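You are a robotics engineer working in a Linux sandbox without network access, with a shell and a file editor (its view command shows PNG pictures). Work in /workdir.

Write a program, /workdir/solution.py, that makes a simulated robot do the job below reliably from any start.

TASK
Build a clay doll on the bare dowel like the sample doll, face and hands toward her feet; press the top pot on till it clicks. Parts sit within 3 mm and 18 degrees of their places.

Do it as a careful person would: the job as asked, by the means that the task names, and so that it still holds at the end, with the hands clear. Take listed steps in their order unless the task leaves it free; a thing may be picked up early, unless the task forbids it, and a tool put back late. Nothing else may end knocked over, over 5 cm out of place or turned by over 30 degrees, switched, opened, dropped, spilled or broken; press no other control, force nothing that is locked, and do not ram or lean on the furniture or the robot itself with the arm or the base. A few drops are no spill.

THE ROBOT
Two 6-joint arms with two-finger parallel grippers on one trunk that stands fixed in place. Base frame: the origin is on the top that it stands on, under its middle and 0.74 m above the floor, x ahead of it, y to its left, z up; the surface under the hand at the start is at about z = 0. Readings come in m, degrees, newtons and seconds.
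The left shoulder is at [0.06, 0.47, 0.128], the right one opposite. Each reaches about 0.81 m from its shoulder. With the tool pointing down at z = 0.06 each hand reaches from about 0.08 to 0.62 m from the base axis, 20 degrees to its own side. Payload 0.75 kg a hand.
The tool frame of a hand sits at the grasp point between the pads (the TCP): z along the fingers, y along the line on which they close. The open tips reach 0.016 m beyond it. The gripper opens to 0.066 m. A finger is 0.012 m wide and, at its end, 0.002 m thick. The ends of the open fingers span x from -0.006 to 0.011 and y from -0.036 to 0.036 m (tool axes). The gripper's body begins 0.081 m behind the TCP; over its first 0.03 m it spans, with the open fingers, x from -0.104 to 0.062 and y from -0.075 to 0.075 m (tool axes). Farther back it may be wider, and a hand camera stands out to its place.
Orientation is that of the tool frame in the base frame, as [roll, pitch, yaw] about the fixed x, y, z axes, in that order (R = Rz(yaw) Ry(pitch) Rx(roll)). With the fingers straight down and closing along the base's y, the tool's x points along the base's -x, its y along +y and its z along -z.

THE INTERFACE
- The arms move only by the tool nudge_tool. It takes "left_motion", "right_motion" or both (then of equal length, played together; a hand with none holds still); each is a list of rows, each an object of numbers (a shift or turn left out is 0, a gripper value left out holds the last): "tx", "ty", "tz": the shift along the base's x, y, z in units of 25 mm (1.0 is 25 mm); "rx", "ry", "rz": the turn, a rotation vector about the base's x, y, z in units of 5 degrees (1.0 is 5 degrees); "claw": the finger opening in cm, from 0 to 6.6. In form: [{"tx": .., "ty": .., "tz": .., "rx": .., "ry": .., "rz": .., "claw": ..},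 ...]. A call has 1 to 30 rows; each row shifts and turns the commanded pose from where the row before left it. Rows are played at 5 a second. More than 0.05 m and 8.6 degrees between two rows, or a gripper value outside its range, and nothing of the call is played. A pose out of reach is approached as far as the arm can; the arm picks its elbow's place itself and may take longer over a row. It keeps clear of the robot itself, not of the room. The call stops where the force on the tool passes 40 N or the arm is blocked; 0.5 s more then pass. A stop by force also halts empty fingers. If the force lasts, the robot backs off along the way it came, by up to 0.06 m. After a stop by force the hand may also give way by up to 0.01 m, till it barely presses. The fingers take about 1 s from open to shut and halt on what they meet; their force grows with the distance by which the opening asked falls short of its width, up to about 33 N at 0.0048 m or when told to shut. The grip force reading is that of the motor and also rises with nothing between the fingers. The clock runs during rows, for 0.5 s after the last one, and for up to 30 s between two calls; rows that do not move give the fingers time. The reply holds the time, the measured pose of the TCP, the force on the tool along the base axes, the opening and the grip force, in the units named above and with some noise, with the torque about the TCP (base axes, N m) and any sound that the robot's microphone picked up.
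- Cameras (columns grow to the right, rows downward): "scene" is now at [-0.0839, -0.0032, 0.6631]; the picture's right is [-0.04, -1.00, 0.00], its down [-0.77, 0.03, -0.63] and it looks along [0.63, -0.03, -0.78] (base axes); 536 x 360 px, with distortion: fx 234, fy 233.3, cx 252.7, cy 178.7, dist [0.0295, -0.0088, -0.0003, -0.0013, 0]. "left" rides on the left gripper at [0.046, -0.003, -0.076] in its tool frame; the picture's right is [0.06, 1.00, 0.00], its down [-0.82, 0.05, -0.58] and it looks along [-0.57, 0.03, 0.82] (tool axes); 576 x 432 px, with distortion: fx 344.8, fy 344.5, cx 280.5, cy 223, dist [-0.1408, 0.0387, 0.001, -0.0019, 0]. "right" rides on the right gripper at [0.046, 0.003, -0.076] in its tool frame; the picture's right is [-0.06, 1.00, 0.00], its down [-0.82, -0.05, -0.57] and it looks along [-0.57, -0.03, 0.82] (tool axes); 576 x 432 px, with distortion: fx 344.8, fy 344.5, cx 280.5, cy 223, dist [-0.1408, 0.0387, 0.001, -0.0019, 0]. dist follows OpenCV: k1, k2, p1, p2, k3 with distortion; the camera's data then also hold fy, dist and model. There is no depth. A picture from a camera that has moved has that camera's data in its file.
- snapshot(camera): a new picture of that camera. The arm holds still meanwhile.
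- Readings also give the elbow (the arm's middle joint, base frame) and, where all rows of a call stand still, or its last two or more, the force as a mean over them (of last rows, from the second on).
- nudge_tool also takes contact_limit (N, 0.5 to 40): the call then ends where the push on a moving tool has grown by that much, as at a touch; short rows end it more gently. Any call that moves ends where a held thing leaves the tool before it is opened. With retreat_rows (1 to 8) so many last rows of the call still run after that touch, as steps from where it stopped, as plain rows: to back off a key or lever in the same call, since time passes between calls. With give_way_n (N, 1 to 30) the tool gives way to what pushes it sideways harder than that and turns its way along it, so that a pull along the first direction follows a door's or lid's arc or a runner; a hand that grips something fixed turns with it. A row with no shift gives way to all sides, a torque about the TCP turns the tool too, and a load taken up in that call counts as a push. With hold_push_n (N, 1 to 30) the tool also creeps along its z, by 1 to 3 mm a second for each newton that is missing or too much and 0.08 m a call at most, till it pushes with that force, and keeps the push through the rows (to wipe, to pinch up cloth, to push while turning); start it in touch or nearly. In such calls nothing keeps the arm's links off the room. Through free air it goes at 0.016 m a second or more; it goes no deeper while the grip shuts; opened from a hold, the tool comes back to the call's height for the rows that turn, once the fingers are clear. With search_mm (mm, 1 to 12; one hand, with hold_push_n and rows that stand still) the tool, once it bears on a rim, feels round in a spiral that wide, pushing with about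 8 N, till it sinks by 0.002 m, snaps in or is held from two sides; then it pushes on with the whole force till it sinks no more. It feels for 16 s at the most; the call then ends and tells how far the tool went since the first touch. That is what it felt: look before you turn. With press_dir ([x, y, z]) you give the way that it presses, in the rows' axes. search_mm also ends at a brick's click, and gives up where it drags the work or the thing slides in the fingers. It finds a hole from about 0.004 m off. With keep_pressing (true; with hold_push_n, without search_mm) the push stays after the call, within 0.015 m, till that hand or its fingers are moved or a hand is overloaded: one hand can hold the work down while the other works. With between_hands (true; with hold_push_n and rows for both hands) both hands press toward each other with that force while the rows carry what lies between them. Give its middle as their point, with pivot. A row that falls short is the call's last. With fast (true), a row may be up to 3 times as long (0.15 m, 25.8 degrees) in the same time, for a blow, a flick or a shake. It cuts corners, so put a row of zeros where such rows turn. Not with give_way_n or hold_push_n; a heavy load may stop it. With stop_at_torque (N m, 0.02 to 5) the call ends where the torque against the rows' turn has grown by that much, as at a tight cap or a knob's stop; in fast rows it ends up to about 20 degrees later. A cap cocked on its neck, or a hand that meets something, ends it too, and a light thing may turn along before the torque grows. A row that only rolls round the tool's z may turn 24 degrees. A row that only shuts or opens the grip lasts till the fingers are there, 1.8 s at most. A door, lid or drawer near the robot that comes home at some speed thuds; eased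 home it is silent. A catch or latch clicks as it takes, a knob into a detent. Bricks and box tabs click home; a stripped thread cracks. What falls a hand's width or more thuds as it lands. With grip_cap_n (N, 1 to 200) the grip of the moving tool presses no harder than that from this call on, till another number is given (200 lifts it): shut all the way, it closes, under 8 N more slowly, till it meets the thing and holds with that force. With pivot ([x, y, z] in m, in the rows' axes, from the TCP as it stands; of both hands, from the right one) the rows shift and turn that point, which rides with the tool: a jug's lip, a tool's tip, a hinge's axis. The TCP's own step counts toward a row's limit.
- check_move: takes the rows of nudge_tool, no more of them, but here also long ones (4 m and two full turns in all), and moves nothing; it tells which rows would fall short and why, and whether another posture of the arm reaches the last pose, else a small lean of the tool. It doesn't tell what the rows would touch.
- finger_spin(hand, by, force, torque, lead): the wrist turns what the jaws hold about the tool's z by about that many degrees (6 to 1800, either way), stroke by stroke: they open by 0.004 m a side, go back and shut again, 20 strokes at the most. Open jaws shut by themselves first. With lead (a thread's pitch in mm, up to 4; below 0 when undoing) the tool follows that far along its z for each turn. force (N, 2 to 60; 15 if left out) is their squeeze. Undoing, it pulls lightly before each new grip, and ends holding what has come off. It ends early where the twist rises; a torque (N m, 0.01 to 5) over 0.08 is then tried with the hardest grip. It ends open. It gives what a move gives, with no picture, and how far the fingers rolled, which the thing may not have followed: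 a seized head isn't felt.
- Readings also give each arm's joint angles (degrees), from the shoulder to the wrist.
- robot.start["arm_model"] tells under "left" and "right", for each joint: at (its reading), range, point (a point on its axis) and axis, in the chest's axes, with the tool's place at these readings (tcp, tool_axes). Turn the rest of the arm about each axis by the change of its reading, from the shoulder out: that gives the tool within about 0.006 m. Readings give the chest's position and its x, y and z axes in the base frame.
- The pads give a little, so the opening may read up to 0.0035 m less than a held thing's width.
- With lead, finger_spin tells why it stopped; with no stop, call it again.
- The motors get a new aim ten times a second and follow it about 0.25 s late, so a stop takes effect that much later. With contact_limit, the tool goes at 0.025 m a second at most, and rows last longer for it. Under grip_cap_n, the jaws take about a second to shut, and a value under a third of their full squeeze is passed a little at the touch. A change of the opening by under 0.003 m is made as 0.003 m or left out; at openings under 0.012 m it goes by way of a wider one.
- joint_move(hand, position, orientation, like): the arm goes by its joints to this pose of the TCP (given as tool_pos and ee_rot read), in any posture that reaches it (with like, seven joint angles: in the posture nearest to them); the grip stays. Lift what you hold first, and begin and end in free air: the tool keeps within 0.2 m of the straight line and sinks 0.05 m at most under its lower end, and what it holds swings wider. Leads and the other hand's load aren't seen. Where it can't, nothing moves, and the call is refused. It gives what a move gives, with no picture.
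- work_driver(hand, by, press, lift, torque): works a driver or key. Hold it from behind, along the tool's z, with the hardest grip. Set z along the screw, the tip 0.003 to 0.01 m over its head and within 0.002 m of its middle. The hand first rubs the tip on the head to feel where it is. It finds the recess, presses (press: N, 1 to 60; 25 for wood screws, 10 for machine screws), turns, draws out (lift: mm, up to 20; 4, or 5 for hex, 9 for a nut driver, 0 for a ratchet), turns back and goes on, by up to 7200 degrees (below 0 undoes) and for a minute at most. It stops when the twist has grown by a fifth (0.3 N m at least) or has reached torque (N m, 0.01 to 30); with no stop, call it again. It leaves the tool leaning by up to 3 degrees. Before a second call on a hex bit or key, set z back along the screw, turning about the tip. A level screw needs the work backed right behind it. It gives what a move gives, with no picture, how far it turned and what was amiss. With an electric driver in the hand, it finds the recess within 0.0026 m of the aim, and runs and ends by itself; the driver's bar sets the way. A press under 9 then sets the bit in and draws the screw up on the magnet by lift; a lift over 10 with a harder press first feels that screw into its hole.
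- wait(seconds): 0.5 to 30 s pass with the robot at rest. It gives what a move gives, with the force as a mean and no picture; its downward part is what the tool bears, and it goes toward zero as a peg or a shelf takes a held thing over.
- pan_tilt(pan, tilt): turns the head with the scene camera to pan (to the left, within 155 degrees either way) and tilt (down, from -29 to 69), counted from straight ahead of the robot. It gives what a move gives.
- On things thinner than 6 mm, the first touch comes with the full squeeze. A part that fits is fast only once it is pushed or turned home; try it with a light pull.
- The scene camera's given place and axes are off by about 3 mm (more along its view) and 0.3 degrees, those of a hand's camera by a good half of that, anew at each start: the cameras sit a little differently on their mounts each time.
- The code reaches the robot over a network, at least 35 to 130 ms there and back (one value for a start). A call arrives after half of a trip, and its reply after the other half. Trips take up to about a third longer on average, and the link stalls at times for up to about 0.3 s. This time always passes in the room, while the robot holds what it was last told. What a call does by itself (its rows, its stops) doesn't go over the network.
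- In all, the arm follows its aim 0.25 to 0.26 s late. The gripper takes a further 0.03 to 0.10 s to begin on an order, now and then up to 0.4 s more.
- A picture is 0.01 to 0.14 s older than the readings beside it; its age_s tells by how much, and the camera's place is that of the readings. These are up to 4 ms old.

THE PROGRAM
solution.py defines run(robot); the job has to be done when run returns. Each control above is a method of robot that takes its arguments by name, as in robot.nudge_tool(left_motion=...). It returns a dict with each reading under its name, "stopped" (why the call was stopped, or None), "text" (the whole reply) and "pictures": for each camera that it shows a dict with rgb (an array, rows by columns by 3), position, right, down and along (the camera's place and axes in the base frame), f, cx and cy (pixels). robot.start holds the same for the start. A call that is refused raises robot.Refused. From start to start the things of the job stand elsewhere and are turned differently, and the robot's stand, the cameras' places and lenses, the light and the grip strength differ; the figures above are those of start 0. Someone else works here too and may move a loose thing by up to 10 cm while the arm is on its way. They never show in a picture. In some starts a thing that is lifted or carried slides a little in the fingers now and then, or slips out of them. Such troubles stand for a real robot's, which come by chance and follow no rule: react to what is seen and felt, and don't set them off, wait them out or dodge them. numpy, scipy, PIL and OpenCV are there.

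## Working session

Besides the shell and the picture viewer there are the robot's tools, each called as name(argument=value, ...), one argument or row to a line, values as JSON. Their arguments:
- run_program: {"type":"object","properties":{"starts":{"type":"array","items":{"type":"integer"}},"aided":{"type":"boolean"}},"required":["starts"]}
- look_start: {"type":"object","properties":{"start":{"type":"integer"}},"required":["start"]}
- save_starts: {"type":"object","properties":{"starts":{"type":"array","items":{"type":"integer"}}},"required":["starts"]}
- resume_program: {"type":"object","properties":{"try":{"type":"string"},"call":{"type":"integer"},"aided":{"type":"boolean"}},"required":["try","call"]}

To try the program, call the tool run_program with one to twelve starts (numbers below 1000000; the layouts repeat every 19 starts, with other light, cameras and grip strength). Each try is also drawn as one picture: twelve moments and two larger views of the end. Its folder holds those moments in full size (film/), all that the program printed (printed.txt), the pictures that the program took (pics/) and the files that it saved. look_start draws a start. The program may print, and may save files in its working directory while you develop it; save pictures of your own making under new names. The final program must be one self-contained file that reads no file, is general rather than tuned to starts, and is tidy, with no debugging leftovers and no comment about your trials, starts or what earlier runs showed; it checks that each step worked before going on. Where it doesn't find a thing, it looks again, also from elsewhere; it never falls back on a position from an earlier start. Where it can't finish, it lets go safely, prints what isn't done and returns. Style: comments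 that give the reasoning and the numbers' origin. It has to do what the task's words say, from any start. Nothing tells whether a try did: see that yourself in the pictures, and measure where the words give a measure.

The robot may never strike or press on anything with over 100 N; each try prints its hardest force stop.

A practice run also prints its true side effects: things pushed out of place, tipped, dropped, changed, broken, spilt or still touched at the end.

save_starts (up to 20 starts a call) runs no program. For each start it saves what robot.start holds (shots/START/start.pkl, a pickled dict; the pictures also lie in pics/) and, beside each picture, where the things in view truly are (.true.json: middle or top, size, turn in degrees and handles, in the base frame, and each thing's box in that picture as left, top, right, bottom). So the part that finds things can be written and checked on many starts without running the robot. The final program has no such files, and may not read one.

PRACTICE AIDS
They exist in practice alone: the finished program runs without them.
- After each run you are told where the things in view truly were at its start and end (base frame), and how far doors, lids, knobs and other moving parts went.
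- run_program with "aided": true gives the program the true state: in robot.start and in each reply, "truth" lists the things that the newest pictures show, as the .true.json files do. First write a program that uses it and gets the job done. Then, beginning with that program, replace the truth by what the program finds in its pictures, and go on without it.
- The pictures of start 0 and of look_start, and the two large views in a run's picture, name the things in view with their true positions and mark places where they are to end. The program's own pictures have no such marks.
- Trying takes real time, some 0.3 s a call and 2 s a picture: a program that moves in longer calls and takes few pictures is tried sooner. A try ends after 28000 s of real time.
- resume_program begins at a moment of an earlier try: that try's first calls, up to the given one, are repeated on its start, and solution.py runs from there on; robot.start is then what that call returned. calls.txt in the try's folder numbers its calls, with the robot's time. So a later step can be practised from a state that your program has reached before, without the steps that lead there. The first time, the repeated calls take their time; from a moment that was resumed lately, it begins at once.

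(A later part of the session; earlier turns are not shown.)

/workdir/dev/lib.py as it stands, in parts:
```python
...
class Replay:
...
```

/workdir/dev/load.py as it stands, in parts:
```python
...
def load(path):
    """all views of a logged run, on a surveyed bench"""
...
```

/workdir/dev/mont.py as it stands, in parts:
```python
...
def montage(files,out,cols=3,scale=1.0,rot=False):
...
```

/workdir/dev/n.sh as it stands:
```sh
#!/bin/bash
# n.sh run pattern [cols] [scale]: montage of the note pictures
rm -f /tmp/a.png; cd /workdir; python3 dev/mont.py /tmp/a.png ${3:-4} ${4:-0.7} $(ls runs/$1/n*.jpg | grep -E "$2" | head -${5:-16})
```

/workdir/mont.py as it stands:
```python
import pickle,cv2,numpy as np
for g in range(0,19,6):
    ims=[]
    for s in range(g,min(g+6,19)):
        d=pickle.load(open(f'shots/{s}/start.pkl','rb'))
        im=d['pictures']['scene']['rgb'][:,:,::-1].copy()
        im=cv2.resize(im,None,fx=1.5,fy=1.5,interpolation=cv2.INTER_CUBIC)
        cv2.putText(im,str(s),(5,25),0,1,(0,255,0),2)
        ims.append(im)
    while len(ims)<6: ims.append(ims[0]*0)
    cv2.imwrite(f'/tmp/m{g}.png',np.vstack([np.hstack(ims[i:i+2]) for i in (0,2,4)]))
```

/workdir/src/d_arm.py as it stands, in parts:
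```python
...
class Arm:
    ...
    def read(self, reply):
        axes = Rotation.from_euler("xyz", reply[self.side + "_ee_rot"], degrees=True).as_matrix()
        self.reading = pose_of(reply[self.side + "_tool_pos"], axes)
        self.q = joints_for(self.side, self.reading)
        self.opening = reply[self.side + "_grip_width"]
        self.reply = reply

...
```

```bash
cd /workdir && ls runs && cut -c1-200 runs/015_start15/notes.txt | head -120; cat dev/exp1.py dev/exp2.py dev/t_plan.py dev/dry.py dev/load.py dev/sub.py dev/mont.py
```

```text
002_start1
003_start0
004_start0
005_start0
005_start19
006_start0
007_start0
007_start4
008_start0
010_start0
010_start3
011_start0
011_start3
011_start9
012_start3
013_start15
013_start3
014_start15
014_start3
015_start15
015_start3
016_start15
26 posed skirt 0.92 [250.8 -159.8 10.9] tilt 0.0 yaw -6 moved [0.0 -0.1 0.1 0.0 0.0 -0.7] TRUE [256.0 -163.0 26.0] tilt 0 yaw -18
26 chose skirt right 35.00 -25.63
29 near skirt 0.79 [249.5 -161.1 10.5] tilt 0.0 yaw -6 moved [-1.2 -1.3 -0.4 -0.0 0.0 0.1] TRUE [256.0 -163.0 26.0] tilt 0 yaw -18
32 at skirt [-0.4 0.2 -0.2 -0.1 0.1 -0.0]
33 gripped skirt 56.40
35 held skirt 0.67 [248.7 -159.4 34.4] tilt 2.3 yaw -6 moved [0.4 -0.6 0.1 0.1 2.0 -0.7] TRUE [256.0 -161.0 50.0] tilt 0 yaw -18
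35 heading skirt 0.40
37 held skirt 0.68 [285.0 30.8 249.9] tilt 0.8 yaw 21 moved [-0.6 0.2 0.3 -1.0 -1.0 -0.5] TRUE [289.0 29.0 266.0] tilt 2 yaw 8
37 dowel stand 0.81 [282.2 30.9 7.9] tilt 0.2 yaw 0 moved [0.1 -0.6 -0.7 0.0 0.0 -0.0] TRUE [285.0 30.0 115.0] tilt 0 yaw 0
41 held skirt 0.74 [283.0 30.5 226.5] tilt 0.5 yaw 20 moved [0.1 -0.0 -0.0 0.2 0.2 0.1] TRUE [288.0 29.0 243.0] tilt 1 yaw 7
41 dowel stand 0.92 [281.4 31.0 8.2] tilt 0.1 yaw 0 moved [-0.6 -0.5 -0.4 0.0 -0.0 -0.0] TRUE [285.0 30.0 115.0] tilt 0 yaw 0
44 centred skirt 0.39 -0.43 1.01
47 centred skirt 0.10 -2.06 0.62
48 entered skirt -10.53 [-0.2 0.2] 
49 held skirt 0.70 [281.3 31.2 211.0] tilt 0.5 yaw 20 moved [0.0 -0.0 0.0 -0.0 0.0 0.0] TRUE [286.0 30.0 227.0] tilt 1 yaw 7
50 down skirt 176.87 4.39 [-0.9 0.7] 0.25
51 down skirt 150.89 1.64 [-1.1 0.3] 0.33
52 down skirt 124.91 -0.15 [-1.1 0.1] 0.09
53 down skirt 98.94 0.22 [-1.0 0.5] 0.10
54 down skirt 72.96 -0.52 [-1.0 0.4] 0.45
55 down skirt 46.98 0.98 [-1.2 0.2] 0.35
56 down skirt 21.00 -0.59 [-0.7 0.3] 0.22
57 down skirt 15.00 3.05 [-0.4 0.2] 0.40
60 placed stand 0.70 [281.5 31.4 9.6] tilt 0.2 yaw 0 moved [0.0 0.4 1.4 -0.0 0.0 0.0] TRUE [286.0 30.0 115.0] tilt 0 yaw 0
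64 posed frill 0.83 [164.4 -27.2 1.3] tilt 0.0 yaw 17 moved [0.2 -0.1 -0.0 0.0 0.0 1.8] TRUE [168.0 -30.0 14.0] tilt 0 yaw 81
64 chose frill right 38.00 47.14
67 near frill 0.90 [164.0 -29.3 0.8] tilt 0.0 yaw 19 moved [-0.5 -2.1 -0.5 -0.0 -0.0 1.5] TRUE [168.0 -30.0 14.0] tilt 0 yaw 81
71 at frill [0.0 -0.4 -0.2 -0.1 0.2 -0.5]
72 gripped frill 47.10
74 held frill 0.85 [165.0 -30.1 25.7] tilt 0.7 yaw 18 moved [-0.7 -0.6 0.1 0.9 0.2 0.2] TRUE [169.0 -31.0 38.0] tilt 0 yaw 81
74 heading frill 31.29
76 held frill 0.89 [280.6 31.7 251.3] tilt 0.2 yaw 0 moved [-0.0 0.1 -0.0 0.6 -0.1 0.6] TRUE [285.0 31.0 264.0] tilt 1 yaw 64
76 dowel stand 0.95 [282.9 31.2 8.1] tilt 0.2 yaw 0 moved [1.5 -0.2 -1.5 0.0 0.0 -0.0] TRUE [286.0 30.0 115.0] tilt 0 yaw 0
80 held frill 0.87 [283.2 30.9 227.7] tilt 0.4 yaw -0 moved [0.1 -0.1 -0.0 0.4 0.2 0.2] TRUE [287.0 30.0 241.0] tilt 0 yaw 64
80 dowel stand 0.96 [283.1 31.3 8.1] tilt 0.2 yaw 0 moved [1.6 -0.1 -1.5 -0.0 -0.0 -0.0] TRUE [286.0 30.0 115.0] tilt 0 yaw 0
84 centred frill 1.43 2.71 0.85
88 centred frill 0.65 -0.63 0.76
89 entered frill -8.20 [-0.3 0.5] 
90 held frill 0.88 [282.9 31.9 213.3] tilt 0.4 yaw -0 moved [-0.1 0.0 0.1 0.3 -0.2 0.2] TRUE [287.0 31.0 226.0] tilt 0 yaw 64
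91 down frill 180.18 -0.42 [0.2 0.1] 0.18
92 down frill 155.15 -0.23 [-0.8 -0.0] 0.21
93 down frill 130.11 0.90 [0.1 0.2] 0.21
94 down frill 105.07 -0.59 [-0.6 -0.1] 0.19
95 down frill 80.04 0.61 [-0.7 -0.2] 0.17
96 down frill 55.00 -0.74 [-0.1 0.4] 0.22
97 down frill 49.00 2.91 [-0.2 0.6] 0.23
100 placed stand 0.78 [283.3 31.8 9.2] tilt 0.2 yaw 0 moved [0.2 0.5 1.2 -0.0 -0.0 0.0] TRUE [287.0 31.0 115.0] tilt 0 yaw 0
104 posed bodice 0.80 [344.8 -184.1 10.3] tilt 0.0 yaw -159 moved [-0.2 0.2 0.1 -0.0 -0.0 0.2] TRUE [345.0 -187.0 27.0] tilt 0 yaw -159
104 chose bodice right 66.00 20.61
107 near bodice 0.80 [344.9 -184.9 10.2] tilt 0.0 yaw -159 moved [0.2 -0.8 -0.1 -0.0 0.0 0.0] TRUE [345.0 -187.0 27.0] tilt 0 yaw -159
113 at bodice [-0.3 0.2 -0.4 -0.1 0.2 0.0]
114 gripped bodice 46.20
116 held bodice 0.75 [343.1 -187.3 33.8] tilt 0.4 yaw -159 moved [0.6 0.3 -0.5 0.2 0.2 -0.1] TRUE [344.0 -189.0 50.0] tilt 0 yaw -159
119 held bodice 0.71 [295.5 -175.6 35.0] tilt 0.5 yaw -0 moved [-0.0 0.0 -0.1 -0.1 -0.1 0.2] TRUE [307.0 -178.0 51.0] tilt 1 yaw 0
128 posed bodice 0.86 [294.9 -175.7 9.8] tilt 0.0 yaw -0 moved [0.2 -0.3 0.1 0.0 0.0 0.2] TRUE [306.0 -178.0 27.0] tilt 0 yaw 0
128 chose bodice right 45.00 -0.19
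131 near bodice 0.86 [293.7 -177.2 10.2] tilt 0.0 yaw 0 moved [-1.2 -1.5 0.3 -0.0 -0.0 0.7] TRUE [306.0 -178.0 27.0] tilt 0 yaw 0
134 at bodice [1.1 0.2 0.3 0.1 -0.2 0.1]
135 gripped bodice 46.20
137 held bodice 0.83 [292.5 -178.2 34.0] tilt 0.8 yaw 0 moved [-0.1 1.0 -0.3 0.2 -1.0 -0.1] TRUE [305.0 -178.0 51.0] tilt 0 yaw 0
137 heading bodice 1.17
139 held bodice 0.84 [285.1 29.3 253.4] tilt 0.5 yaw -0 moved [0.1 0.0 0.0 0.5 0.4 0.3] TRUE [295.0 28.0 270.0] tilt 1 yaw 0
139 dowel stand 0.87 [282.9 32.0 8.6] tilt 0.2 yaw 0 moved [-0.4 0.3 -0.6 -0.0 -0.0 -0.0] TRUE [287.0 31.0 115.0] tilt 0 yaw 0
143 held bodice 0.82 [281.9 32.8 227.3] tilt 0.2 yaw 0 moved [0.0 -0.0 0.0 0.1 0.0 0.1] TRUE [292.0 31.0 244.0] tilt 1 yaw 1
143 dowel stand 0.94 [283.8 32.1 7.7] tilt 0.2 yaw 0 moved [0.5 0.4 -1.5 -0.0 0.0 -0.0] TRUE [287.0 31.0 115.0] tilt 0 yaw 0
147 centred bodice 0.84 8.50 0.68
151 centred bodice 0.46 4.25 0.66
152 entered bodice -5.44 [-0.2 0.9] 
153 held bodice 0.79 [283.5 33.1 215.7] tilt 0.5 yaw 1 moved [0.0 0.0 -0.0 -0.8 0.2 -0.4] TRUE [293.0 32.0 233.0] tilt 1 yaw 1
154 down bodice 182.98 3.99 [-0.9 0.0] 0.28
155 down bodice 157.98 0.16 [-1.2 0.2] 0.18
156 down bodice 132.99 0.00 [-1.1 0.4] 0.12
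157 down bodice 107.99 0.85 [-0.9 -0.1] 0.51
158 down bodice 83.00 -0.87 [-0.2 -0.1] 0.26
159 down bodice 77.00 3.07 [-0.1 -0.2] 0.39
162 placed stand 0.74 [283.8 32.2 9.4] tilt 0.2 yaw 0 moved [-0.0 0.1 1.6 -0.0 -0.0 -0.3] TRUE [287.0 31.0 115.0] tilt 0 yaw 0
166 posed necklace 0.64 [374.2 -30.7 9.9] tilt 12.7 yaw -29 moved [1.2 0.3 0.9 11.4 -6.0 -28.2] TRUE [377.0 -32.0 14.0] tilt 0 yaw -12
166 chose necklace right 66.00 43.72
169 near necklace 0.67 [374.3 -30.8 8.4] tilt 3.2 yaw -28 moved [0.1 -0.1 -1.6 -6.9 6.6 0.5] TRUE [377.0 -32.0 14.0] tilt 0 yaw -12
175 at necklace [0.8 -0.1 0.6 -0.1 -0.1 -0.1]
176 gripped necklace 23.70
178 held necklace 0.56 [370.4 -34.5 27.6] tilt 2.2 yaw -27 moved [0.4 -5.1 -1.3 -0.2 0.5 -0.2] TRUE [374.0 -35.0 32.0] tilt 1 yaw -14
178 heading necklace 58.90
180 held necklace 0.60 [281.6 29.1 253.3] tilt 1.1 yaw -9 moved [0.4 -0.2 -0.9 0.5 0.9 -0.9] TRUE [284.0 28.0 257.0] tilt 3 yaw 3
180 dowel stand 0.95 [286.2 33.6 4.9] tilt 0.2 yaw 0 moved [2.4 1.4 -4.5 -0.0 -0.0 0.0] TRUE [287.0 31.0 115.0] tilt 0 yaw 0
184 held necklace 0.59 [286.7 33.8 223.9] tilt 0.4 yaw -9 moved [0.0 0.0 0.0 -0.4 -0.0 -1.0] TRUE [289.0 32.0 227.0] tilt 2 yaw 3
184 dowel stand 0.87 [286.2 33.7 5.3] tilt 0.2 yaw -0 moved [2.5 1.5 -4.1 -0.0 -0.0 -0.3] TRUE [287.0 31.0 115.0] tilt 0 yaw 0
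188 centred necklace 0.55 4.85 0.12
192 centred necklace 1.37 3.28 0.58
193 entered necklace -6.23 [-1.3 0.7] 
194 held necklace 0.59 [285.0 34.7 212.3] tilt 1.2 yaw -7 moved [-0.1 0.0 0.3 -1.0 -0.4 -1.2] TRUE [288.0 33.0 216.0] tilt 2 yaw 3
195 down necklace 184.95 2.80 [-0.9 0.1] 0.27
196 down necklace 162.97 0.47 [-1.4 0.4] 0.15
197 down necklace 140.98 -0.82 [-0.8 0.6] 0.10
198 down necklace 119.00 0.66 [-1.7 -0.2] 0.09
199 down necklace 113.00 6.05 [-1.0 0.7] 0.09
202 placed stand 0.67 [284.7 32.2 8.1] tilt 0.2 yaw 2 moved [-1.6 -1.5 2.8 0.0 0.0 2.1] TRUE [287.0 32.0 115.0] tilt 0 yaw 0
226 posed head 0.82 [455.8 96.8 0.4] tilt 0.0 yaw -139 moved [-0.7 -0.2 0.2 0.0 -0.0 -1.1] TRUE [463.0 101.0 18.0] tilt 0 yaw -138
226 chose head right 41.00 70.63
229 near head 0.85 [455.3 95.7 -0.2] tilt 0.0 yaw -137 moved [-0.5 -1.1 -0.6 -0.1 0.0 2.0] TRUE [463.0 101.0 18.0] tilt 0 yaw -138
233 at head [-0.4 -0.3 -0.0 0.2 -0.3 -0.2]
234 gripped head 36.90
236 held head 0.70 [455.1 96.2 17.0] tilt 1.2 yaw -137 moved [-0.7 0.3 0.4 -0.2 0.4 -0.1] TRUE [463.0 101.0 35.0] tilt 1 yaw -138
238 held head 0.76 [311.5 -181.7 32.3] tilt 0.4 yaw -120 moved [-0.0 -0.1 0.0 0.2 -0.0 0.1] TRUE [320.0 -177.0 49.0] tilt 0 yaw -121
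249 posed head 0.86 [318.2 -176.1 9.4] tilt 0.0 yaw -122 moved [-0.2 0.3 -0.0 -0.0 -0.0 -0.1] TRUE [326.0 -172.0 27.0] tilt 0 yaw -121
249 chose head right 55.00 -91.57
253 near head 0.85 [317.5 -175.3 9.7] tilt 0.0 yaw -122 moved [-0.7 0.8 0.3 0.0 0.0 -0.5] TRUE [326.0 -172.0 27.0] tilt 0 yaw -121
259 at head [0.2 -2.4 1.5 -0.4 -0.1 -0.1]
260 gripped head 37.20
262 held head 0.79 [318.7 -172.9 27.6] tilt 0.8 yaw -121 moved [-0.3 -0.2 -1.0 -0.2 0.3 -1.0] TRUE [329.0 -170.0 44.0] tilt 1 yaw -121
262 heading head 31.07
265 held head 0.82 [281.2 30.7 251.3] tilt 0.8 yaw 2 moved [0.2 0.1 0.2 -0.1 0.6 0.1] TRUE [279.0 29.0 268.0] tilt 1 yaw 2
265 dowel stand 0.90 [284.6 32.3 8.0] tilt 0.2 yaw 2 moved [0.5 -0.7 -0.5 0.0 0.0 -0.0] TRUE [287.0 32.0 115.0] tilt 0 yaw 0
269 held head 0.80 [283.6 32.4 229.5] tilt 0.3 yaw 2 moved [0.0 0.0 0.0 0.0 0.1 0.1] TRUE [281.0 31.0 246.0] tilt 1 yaw 2
269 dowel stand 0.92 [284.9 32.4 7.8] tilt 0.2 yaw 2 moved [0.8 -0.6 -0.7 -0.0 -0.0 -0.0] TRUE [287.0 32.0 115.0] tilt 0 yaw 0
273 centred head 0.80 6.11 0.65
277 centred head 0.50 3.22 0.58
278 entered head -5.99 [-1.0 1.1] 
279 held head 0.77 [283.4 33.2 215.5] tilt 1.2 yaw 2 moved [0.3 -0.1 -0.6 0.1 1.4 0.3] TRUE [281.0 32.0 232.0] tilt 1 yaw 2
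280 down head 187.79 -4.57 [-0.5 1.1] 0.75


def run(robot):
    b = Bench(robot)
    b.survey()
    for arm in b.arms:
        b.calibrate(arm, 10)
        for n, t in list(b.parts.items()):
            if arm is b.left and n not in ('head', 'bodice'): continue
            P, q = b.lookouts(arm, t.centre, (0.2,), (50, 65, 80), 0.04)
            if len(P):
                b.travel(arm, P[b.random.integers(len(P))]); b.look(arm)
        b.rest(arm)
        for w in (0.045, 0.025, 0.0):
            arm.grip(w); b.look(arm)
        arm.grip(OPEN); b.look(arm)


def run(robot):
    b = Bench(robot)
    b.survey()
    arm = b.left
    b.calibrate(arm, 8)
    S = b.sample.pose[:3, 3]
    for z, pitches in ((0.04, (42, 55, 70)), (0.095, (25, 45, 70)), (0.14, (20, 40, 65)), (0.195, (15, 35, 70))):
        for p in pitches:
            P, q = b.lookouts(arm, S + [0, 0, z], (0.135,), (p,), 0.008)
            if not len(P): P, q = b.lookouts(arm, S + [0, 0, z], (0.16,), (p,), 0.008)
            for k in sorted(set(np.linspace(0, len(P) - 1, 4).round().astype(int))) if len(P) else []:
                try: b.travel(arm, P[k]); b.look(arm)
                except Trouble as e: print(e)
    b.rest(arm)
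    arm = b.right
    b.calibrate(arm, 8)
    for n, t in list(b.parts.items()):
        for p in (42, 60, 95):
            P, q = b.lookouts(arm, t.centre, (0.14,), (p,), 0.012)
            for k in sorted(set(np.linspace(0, len(P) - 1, 4 if n in ('head', 'bodice') else 2).round().astype(int))) if len(P) else []:
                try: b.travel(arm, P[k]); b.look(arm)
                except Trouble as e: print(e)
exec(open('/workdir/dev/dry.py').read().split("if __name__")[0])
def bench(n):
    r=Dry(n); b=Builder(r)
    f=(glob.glob(f'shots/{n}/pics/*scene*.true.json') or glob.glob(f'shots/{n}/*scene*.true.json'))[0]
    T=json.load(open(f)); T=truth(T if isinstance(T,list) else T['things'])
    if 'stand' not in T or 'board' not in T or 'sample' not in T:
        c=T['sample'].pose[:3,3] if 'sample' in T else T['stand'].pose[:3,3]+[0,.235,0]
        T.setdefault('stand',Thing('stand',shift(*(c-[0,.235,0])))); T.setdefault('sample',Thing('sample',shift(*c))); T['board']=Thing('board',shift(c[0]+.04,c[1]-.235,0))
    b.board=Thing('board',shift(*T['board'].pose[:2,3],0)); b.stand=T['stand']; b.sample=T['sample']
    b.parts={k:T[k] for k in ORDER if k in T}
    for t in b.parts.values():
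        if t.tilt>=2: t.pose[2,3]=BOARD[2]
    for a in b.arms: a.q=a.goal=a.joints_at(RESTS[a.side]); a.calibrated=True
    return b
if __name__=='__main__':
  for n in map(int,sys.argv[1:]):
    b=bench(n); out=[]; t0=time.time()
    for name in ORDER:
        if name in b.parts:
            p=b.parts[name]
            try:
                arm,g=b.choose(p); fin=b.final_grasps(b.right,name); _,room=b.best_final(b.right,p,fin)
                out.append('%s %s%s p%.0f h%.0f r%.0f'%(name[:3],arm.side[0].upper(),'' if room>ENOUGH else '*',np.arcsin(-g[2,2])/DEG,bearing((p.pose@g)[:,2])/DEG,room/MM))
            except Trouble as e: out.append(name[:3]+' NONE(%d)'%len(b.final_grasps(b.right,name)[0]))
            del b.parts[name]
        b.stacked+=1
    print(n,np.round(b.stand.pose[:2,3],2),'%.0fs'%(time.time()-t0),' | '.join(out))
# kinematic stand-in: follows rows exactly, always returns the start pictures
exec(open('/workdir/dev/lib.py').read())
class Dry:
    def __init__(s,n): s.start=pickle.load(open(f'shots/{n}/start.pkl','rb')); s.d=dict(s.start); s.T={}; s.rows=0
    def nudge_tool(s,**k):
        for side in ('left','right'):
            if side+'_motion' not in k: continue
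            if side not in s.T: s.T[side]=Arm(s,side).command
            for r in k[side+'_motion']:
                st=np.array([r.get(a,0) for a in('tx','ty','tz','rx','ry','rz')])*np.repeat([.025,5*DEG],3); s.rows+=1
                assert norm(st[:3])<.05 and norm(st[3:])<8.6*DEG,st
                s.T[side]=moved(s.T[side],st)
            q=joints_for(side,s.T[side]); T=links(side,q-sag(side,q))[2]
            s.d[side+'_tool_pos']=T[:3,3]; s.d[side+'_ee_rot']=Rotation.from_matrix(T[:3,:3]).as_euler('xyz',degrees=True)
        return s.d
    def snapshot(s,camera): return s.start
    def pan_tilt(s,**k): return s.d
if __name__=='__main__':
  exec(open('dev/exp1.py').read())
  for n in map(int,sys.argv[1:]):
    r=Dry(n); t=time.time(); run(r); print(n,r.rows,time.time()-t)
exec(open('/workdir/dev/lib.py').read())
def load(path):
    """all views of a logged run, on a surveyed bench"""
    r=Replay(path); b=Bench(r); b.survey(); V={'right':[],'left':[]}
    for k in range(r.k+1,len(r.log)):
        n,a,_=r.log[k]; d=r.get(k)
        if 'right_tool_pos' in d:
            for arm in b.arms: arm.read(d)
        if n=='snapshot' and a['camera']!='scene':
            arm=getattr(b,a['camera']); v=arm.view(d['pictures'][arm.side]); v.things=b.things; v.k=k; v.opening=arm.opening; v.truth=dict(r.truth); V[arm.side].append(v)
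    return r,b,V
def sub(f,a,b,n=1):
    f='/workdir/src/'+f if '/' not in f else f
    s=open(f).read(); assert s.count(a)>=1,(f,a); assert n==0 or s.count(a)==n,(f,a,s.count(a)); open(f,'w').write(s.replace(a,b))
def between(f,a,b,new):
    f='/workdir/src/'+f; s=open(f).read(); i=s.index(a); j=s.index(b,i+1) if b else len(s); open(f,'w').write(s[:i]+new+s[j:])
import sys,cv2,numpy as np,os
def montage(files,out,cols=3,scale=1.0,rot=False):
    ims=[]
    for f in files:
        im=cv2.imread(f) if isinstance(f,str) else f
        if rot: im=im[::-1,::-1].copy()
        if scale!=1: im=cv2.resize(im,None,fx=scale,fy=scale,interpolation=cv2.INTER_AREA if scale<1 else cv2.INTER_CUBIC)
        if isinstance(f,str): cv2.putText(im,os.path.basename(f)[:-4],(4,14),0,0.5,(0,255,0),1)
        ims.append(im)
    H=max(i.shape[0] for i in ims); W=max(i.shape[1] for i in ims)
    ims=[cv2.copyMakeBorder(i,0,H-i.shape[0],0,W-i.shape[1],cv2.BORDER_CONSTANT) for i in ims]
    while len(ims)%cols: ims.append(ims[0]*0)
    cv2.imwrite(out,np.vstack([np.hstack(ims[i:i+cols]) for i in range(0,len(ims),cols)]))
if __name__=='__main__':
    montage(sys.argv[4:],sys.argv[1],int(sys.argv[2]),float(sys.argv[3]))
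```

View /workdir/start0/pics/000_scene.png

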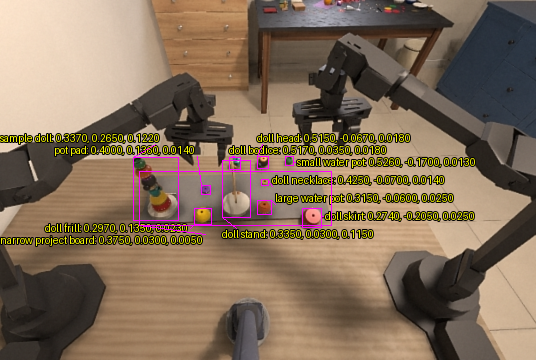

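```bash
cd /workdir && cut -c1-200 runs/015_start15/notes.txt | tail -n +121; dev/n.sh 015_start15 "held" 5 0.6 40; ls runs/015_start15 | head -100 | tr '\n' ' '
```

```text
281 down head 167.86 -1.47 [0.5 0.7] 0.22
282 down head 147.93 2.78 [-0.9 -0.0] 0.44
283 down head 128.00 0.79 [-1.6 0.5] 0.20
284 down head 122.00 3.53 [0.5 1.8] 0.86
287 placed stand 0.83 [284.0 32.4 9.3] tilt 0.2 yaw 5 moved [-0.9 -0.0 1.6 -0.0 0.0 3.1] TRUE [288.0 32.0 115.0] tilt 0 yaw 0
292 posed pad 0.62 [447.9 -124.5 2.7] tilt 0.0 yaw 1 moved [-0.7 0.3 1.9 -0.0 -0.0 4.1] TRUE [454.0 -125.0 5.0] tilt 0 yaw 21
292 chose pad right 55.00 0.58
295 near pad 0.75 [443.2 -125.2 3.5] tilt 0.0 yaw 1 moved [-4.8 -0.7 0.8 0.0 -0.0 0.2] TRUE [454.0 -125.0 5.0] tilt 0 yaw 21
298 at pad [0.6 0.2 0.2 0.1 0.2 0.1]
299 gripped pad 28.20
301 held pad 0.57 [448.4 -128.1 21.7] tilt 2.6 yaw -0 moved [-4.6 0.6 6.2 1.2 -2.6 0.3] TRUE [454.0 -127.0 26.0] tilt 2 yaw 15
301 heading pad 67.19
303 held pad 0.60 [281.4 29.6 252.7] tilt 4.0 yaw 65 moved [-0.8 -0.1 0.7 0.9 3.7 -0.2] TRUE [283.0 27.0 257.0] tilt 2 yaw 80
303 dowel stand 0.94 [285.9 33.6 8.0] tilt 0.2 yaw 5 moved [1.9 1.2 -1.3 0.0 0.0 -0.0] TRUE [288.0 32.0 115.0] tilt 0 yaw 0
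307 held pad 0.60 [286.6 32.3 227.5] tilt 0.8 yaw 64 moved [0.1 -0.1 -0.2 0.7 0.4 0.9] TRUE [289.0 30.0 232.0] tilt 1 yaw 81
307 dowel stand 0.91 [285.5 32.7 9.1] tilt 0.2 yaw 5 moved [1.5 0.3 -0.3 0.0 0.0 -0.0] TRUE [288.0 32.0 115.0] tilt 0 yaw 0
309 centred pad 0.38 4.94 0.46
312 centred pad 0.22 1.48 0.60
313 entered pad -5.54 [0.5 -1.0] 
314 held pad 0.56 [286.7 33.4 216.4] tilt 6.5 yaw 64 moved [-1.2 0.0 1.5 -0.6 -6.6 -0.0] TRUE [288.0 30.0 221.0] tilt 6 yaw 81
315 down pad 185.68 1.36 [0.7 0.5] 0.36
316 down pad 164.00 -1.00 [-0.0 -0.5] 0.32
317 down pad 158.00 0.06 [-0.1 0.5] 0.08
320 placed stand 0.74 [285.8 32.7 9.3] tilt 0.2 yaw 7 moved [0.2 0.0 0.2 -0.0 -0.0 1.5] TRUE [288.0 32.0 115.0] tilt 0 yaw 0
325 posed large pot 0.76 [276.6 -69.1 10.2] tilt 0.0 yaw -8 moved [0.2 -0.4 -0.2 0.0 0.0 -1.6] TRUE [280.0 -70.0 25.0] tilt 0 yaw 0
325 chose large pot right 50.00 2.35
328 near large pot 0.82 [275.5 -68.9 9.6] tilt 0.0 yaw -8 moved [-1.1 0.1 -0.6 -0.0 0.0 -0.5] TRUE [280.0 -70.0 25.0] tilt 0 yaw 0
332 at large pot [0.2 0.1 -0.1 0.4 0.3 -0.4]
333 gripped large pot 41.40
335 held large pot 0.85 [273.1 -70.9 33.5] tilt 1.3 yaw -9 moved [0.9 0.1 -2.4 1.0 0.5 0.7] TRUE [280.0 -71.0 48.0] tilt 1 yaw 1
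335 heading large pot 67.96
337 held large pot 0.62 [280.2 28.1 250.8] tilt 3.9 yaw 57 moved [0.4 0.1 1.2 -0.5 3.4 -0.2] TRUE [283.0 28.0 267.0] tilt 0 yaw 66
337 dowel stand 0.95 [285.5 32.2 8.3] tilt 0.2 yaw 7 moved [-0.3 -0.5 -1.1 0.0 0.0 -0.0] TRUE [288.0 32.0 115.0] tilt 0 yaw 0
341 held large pot 0.63 [284.2 32.3 225.5] tilt 0.2 yaw 56 moved [-0.1 0.0 0.2 0.2 -0.0 0.3] TRUE [287.0 31.0 242.0] tilt 4 yaw 66
341 dowel stand 0.90 [285.2 31.8 9.5] tilt 0.2 yaw 7 moved [-0.5 -1.0 0.2 0.0 -0.0 -0.0] TRUE [288.0 32.0 115.0] tilt 0 yaw 0
345 centred large pot 0.58 1.76 0.45
348 centred large pot 0.17 0.55 0.28
349 entered large pot -3.85 [0.1 0.9] 
350 held large pot 0.67 [285.4 32.7 219.0] tilt 0.6 yaw 55 moved [-0.0 -0.1 0.1 0.6 0.2 0.5] TRUE [288.0 31.0 235.0] tilt 5 yaw 65
calls.txt film film.png log.pkl n026_posed_skirt0.jpg n026_posed_skirt1.jpg n029_near_skirt0.jpg n035_held_skirt0.jpg n037_dowel_stand0.jpg n037_held_skirt0.jpg n041_dowel_stand0.jpg n041_held_skirt0.jpg n049_held_skirt0.jpg n060_placed_stand0.jpg n064_posed_frill0.jpg n064_posed_frill1.jpg n067_near_frill0.jpg n074_held_frill0.jpg n076_dowel_stand0.jpg n076_held_frill0.jpg n080_dowel_stand0.jpg n080_held_frill0.jpg n090_held_frill0.jpg n100_placed_stand0.jpg n104_posed_bodice0.jpg n104_posed_bodice1.jpg n107_near_bodice0.jpg n116_held_bodice0.jpg n119_held_bodice0.jpg n128_posed_bodice0.jpg n128_posed_bodice1.jpg n131_near_bodice0.jpg n137_held_bodice0.jpg n139_dowel_stand0.jpg n139_held_bodice0.jpg n143_dowel_stand0.jpg n143_held_bodice0.jpg n153_held_bodice0.jpg n162_placed_stand0.jpg n166_posed_necklace0.jpg n166_posed_necklace1.jpg n169_near_necklace0.jpg n178_held_necklace0.jpg n180_dowel_stand0.jpg n180_held_necklace0.jpg n184_dowel_stand0.jpg n184_held_necklace0.jpg n194_held_necklace0.jpg n202_placed_stand0.jpg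 n226_posed_head0.jpg n226_posed_head1.jpg n229_near_head0.jpg n236_held_head0.jpg n238_held_head0.jpg n249_posed_head0.jpg n249_posed_head1.jpg n253_near_head0.jpg n262_held_head0.jpg n265_dowel_stand0.jpg n265_held_head0.jpg n269_dowel_stand0.jpg n269_held_head0.jpg n279_held_head0.jpg n287_placed_stand0.jpg n292_posed_pad0.jpg n292_posed_pad1.jpg n295_near_pad0.jpg n301_held_pad0.jpg n303_dowel_stand0.jpg n303_held_pad0.jpg n307_dowel_stand0.jpg n307_held_pad0.jpg n314_held_pad0.jpg n320_placed_stand0.jpg n325_posed_largepot0.jpg n325_posed_largepot1.jpg n328_near_largepot0.jpg n335_held_largepot0.jpg n337_dowel_stand0.jpg n337_held_largepot0.jpg n341_dowel_stand0.jpg n341_held_largepot0.jpg n350_held_largepot0.jpg notes.txt pics printed.txt solution.py 
```

View /tmp/a.png

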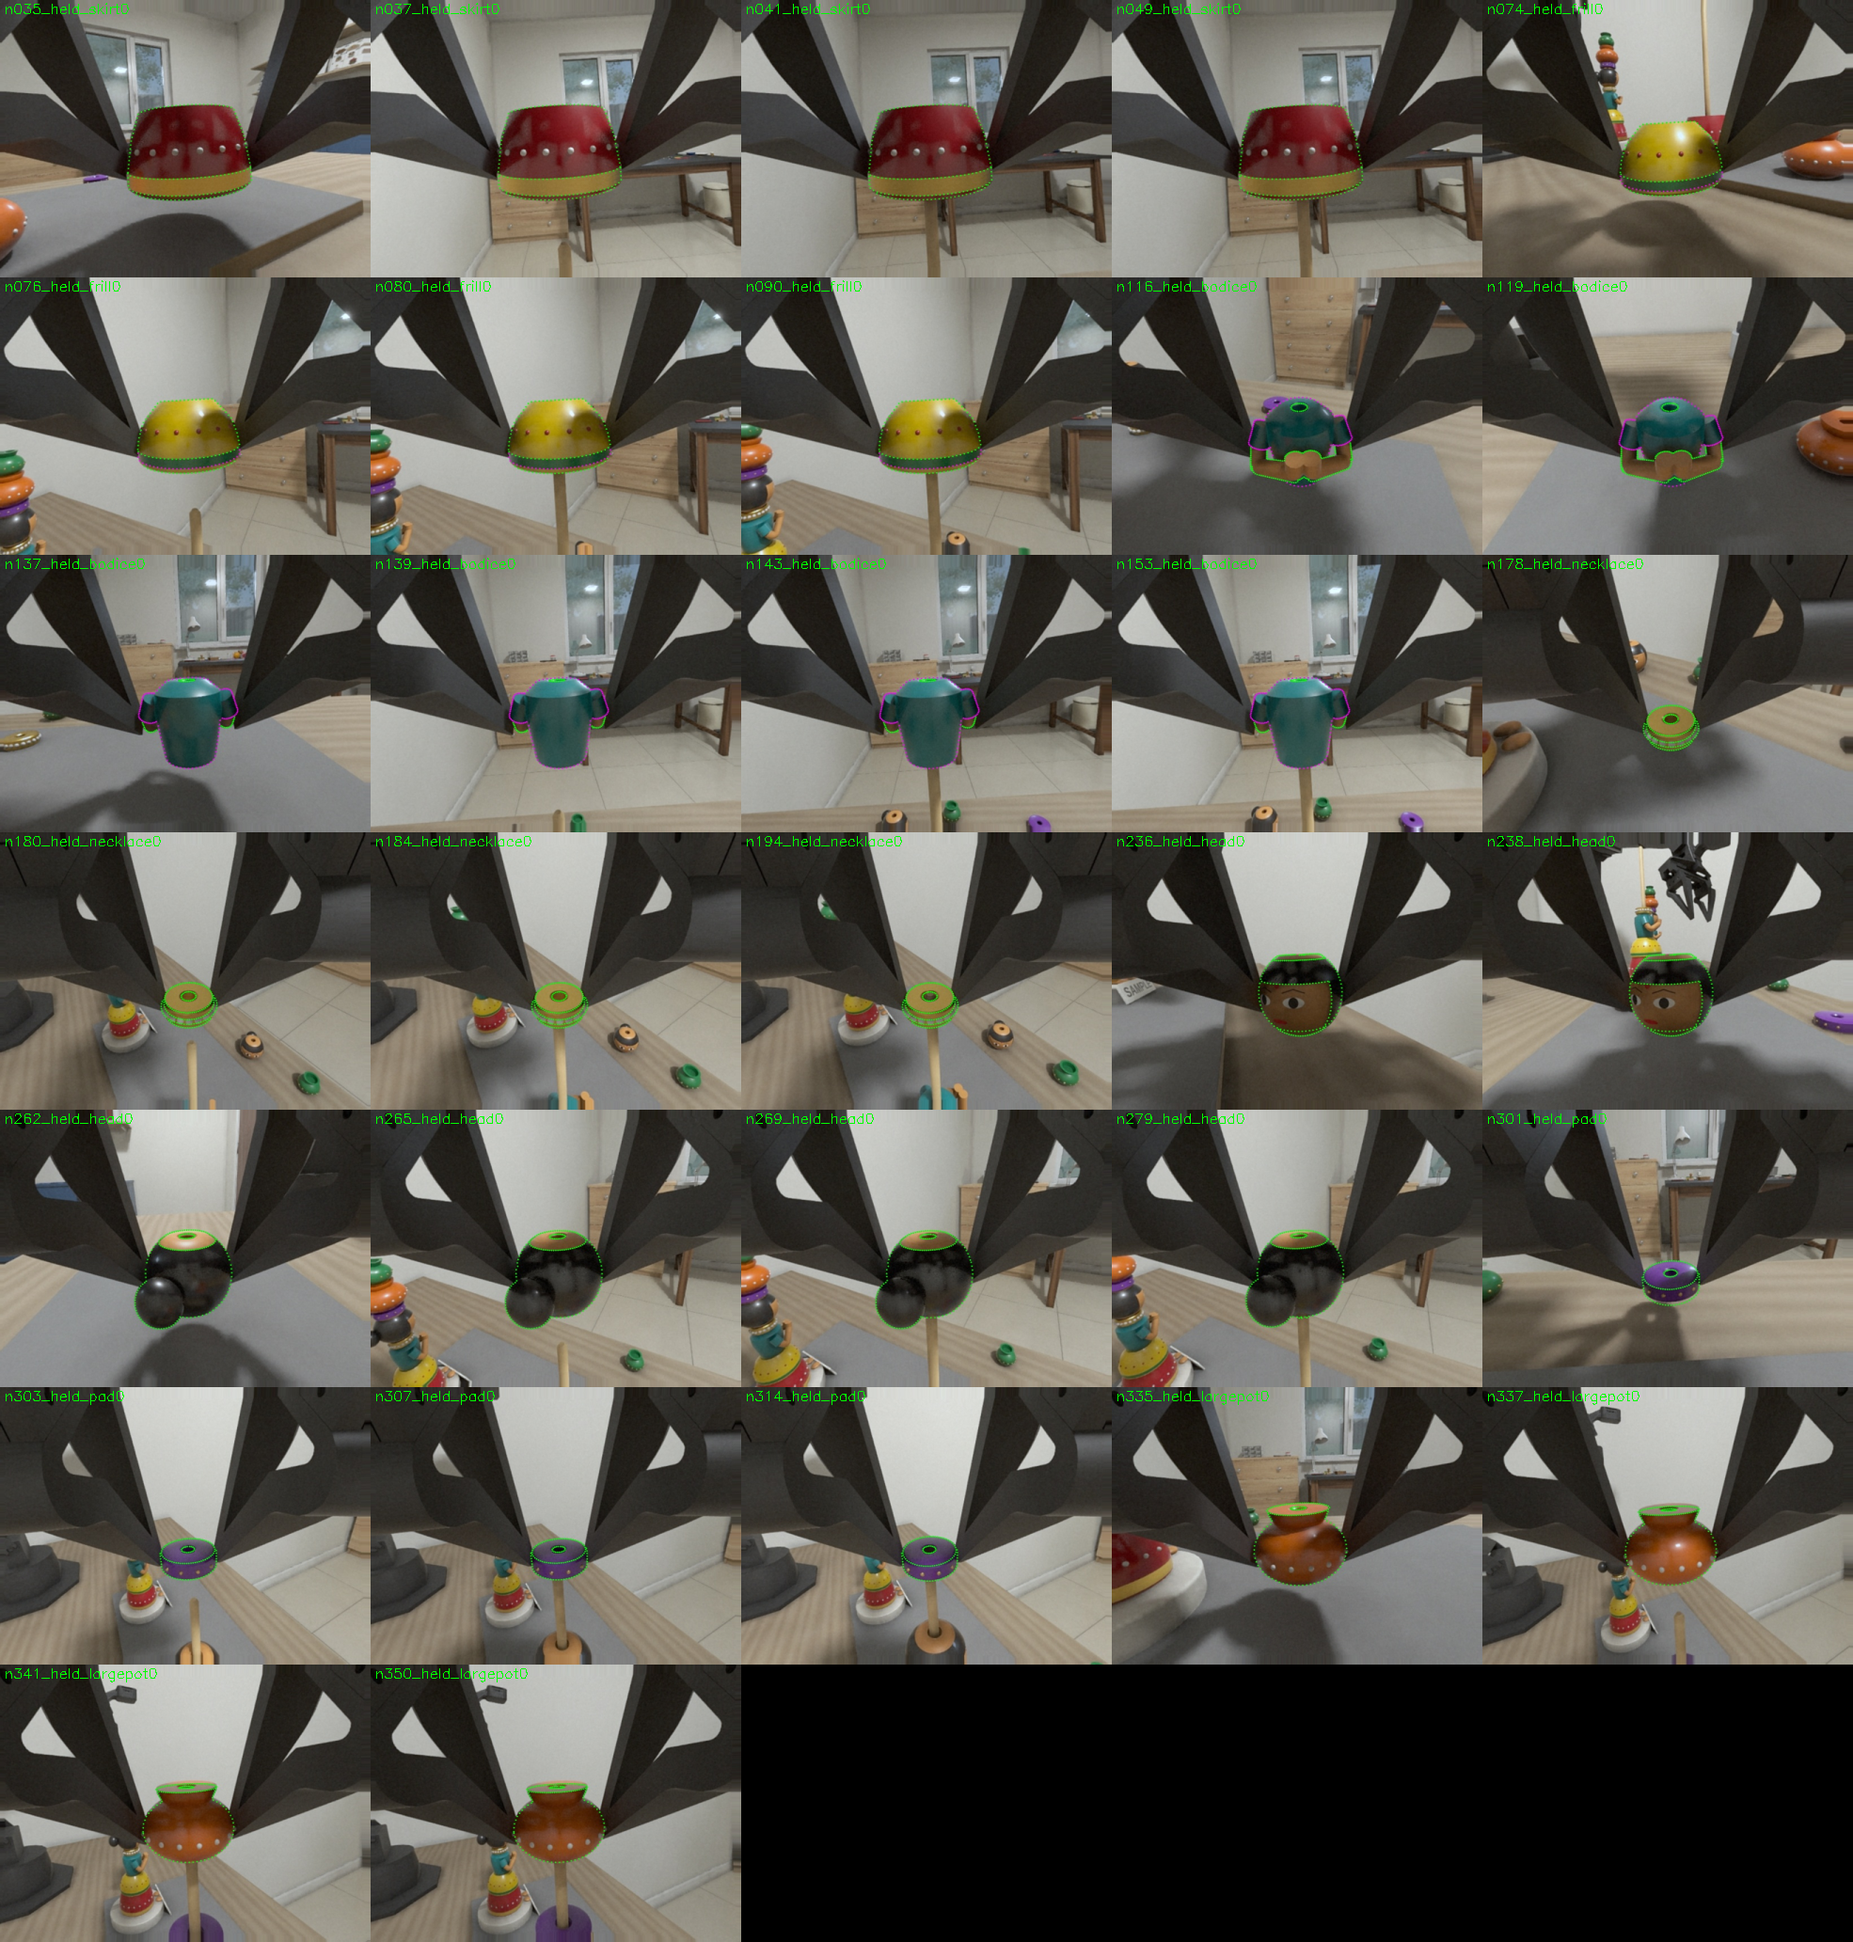

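```bash
cd /workdir && python3 - <<'E'
exec(open('dev/lib.py').read())
f=(glob.glob('shots/15/pics/*scene*.true.json') or glob.glob('shots/15/*scene*.true.json'))[0]
T=json.load(open(f)); T=T if isinstance(T,list) else T['things']
for t in T: print({k:v for k,v in t.items() if k!='box'})
r=Replay('015_start15')
ims=[]
for k in (37,76,180,265,303,337):
    im=cv2.imread(r.files[k,'right'])[::-1,::-1]
    ims.append(cv2.resize(im[290:432,240:360],None,fx=3,fy=3,interpolation=cv2.INTER_CUBIC))
montage(ims,'/tmp/a.png',6)
E
```

```text
{'name': 'doll skirt', 'centre': [0.256, -0.163, 0.026], 'size': [0.058, 0.058, 0.034], 'yaw': 72.0, 'tilt': 0, 'foot_top_z': [0.009, 0.043]}
{'name': 'doll frill', 'centre': [0.168, -0.03, 0.014], 'size': [0.049, 0.049, 0.028], 'yaw': 171.0, 'tilt': 0, 'foot_top_z': [0.0, 0.028]}
{'name': 'doll bodice', 'centre': [0.345, -0.187, 0.027], 'size': [0.052, 0.043, 0.036], 'yaw': -69.0, 'tilt': 0, 'foot_top_z': [0.009, 0.045]}
{'name': 'doll necklace', 'centre': [0.377, -0.032, 0.014], 'size': [0.025, 0.025, 0.009], 'yaw': 78.0, 'tilt': 0, 'foot_top_z': [0.009, 0.018]}
{'name': 'doll head', 'centre': [0.463, 0.101, 0.018], 'size': [0.039, 0.052, 0.036], 'yaw': -48.0, 'tilt': 0, 'foot_top_z': [0.0, 0.036]}
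{'name': 'pot pad', 'centre': [0.454, -0.125, 0.005], 'size': [0.03, 0.03, 0.009], 'yaw': 111.0, 'tilt': 0, 'foot_top_z': [0.0, 0.009]}
{'name': 'large water pot', 'centre': [0.28, -0.07, 0.025], 'size': [0.043, 0.043, 0.032], 'yaw': 90.0, 'tilt': 0, 'foot_top_z': [0.009, 0.041]}
{'name': 'small water pot', 'centre': [0.483, 0.006, 0.013], 'size': [0.03, 0.03, 0.025], 'yaw': 97.0, 'tilt': 0, 'foot_top_z': [0.0, 0.025]}
{'name': 'sample doll', 'centre': [0.288, 0.265, 0.122], 'size': [0.09, 0.095, 0.226], 'yaw': 90.0, 'tilt': 0, 'foot_top_z': [0.009, 0.235]}
{'name': 'doll stand', 'centre': [0.285, 0.03, 0.115], 'size': [0.09, 0.09, 0.213], 'yaw': 90.0, 'tilt': 0, 'foot_top_z': [0.009, 0.222]}
{'name': 'narrow project board', 'centre': [0.325, 0.03, 0.005], 'size': [0.6, 0.19, 0.009], 'yaw': 90.0, 'tilt': 0, 'foot_top_z': [0.0, 0.009]}
```

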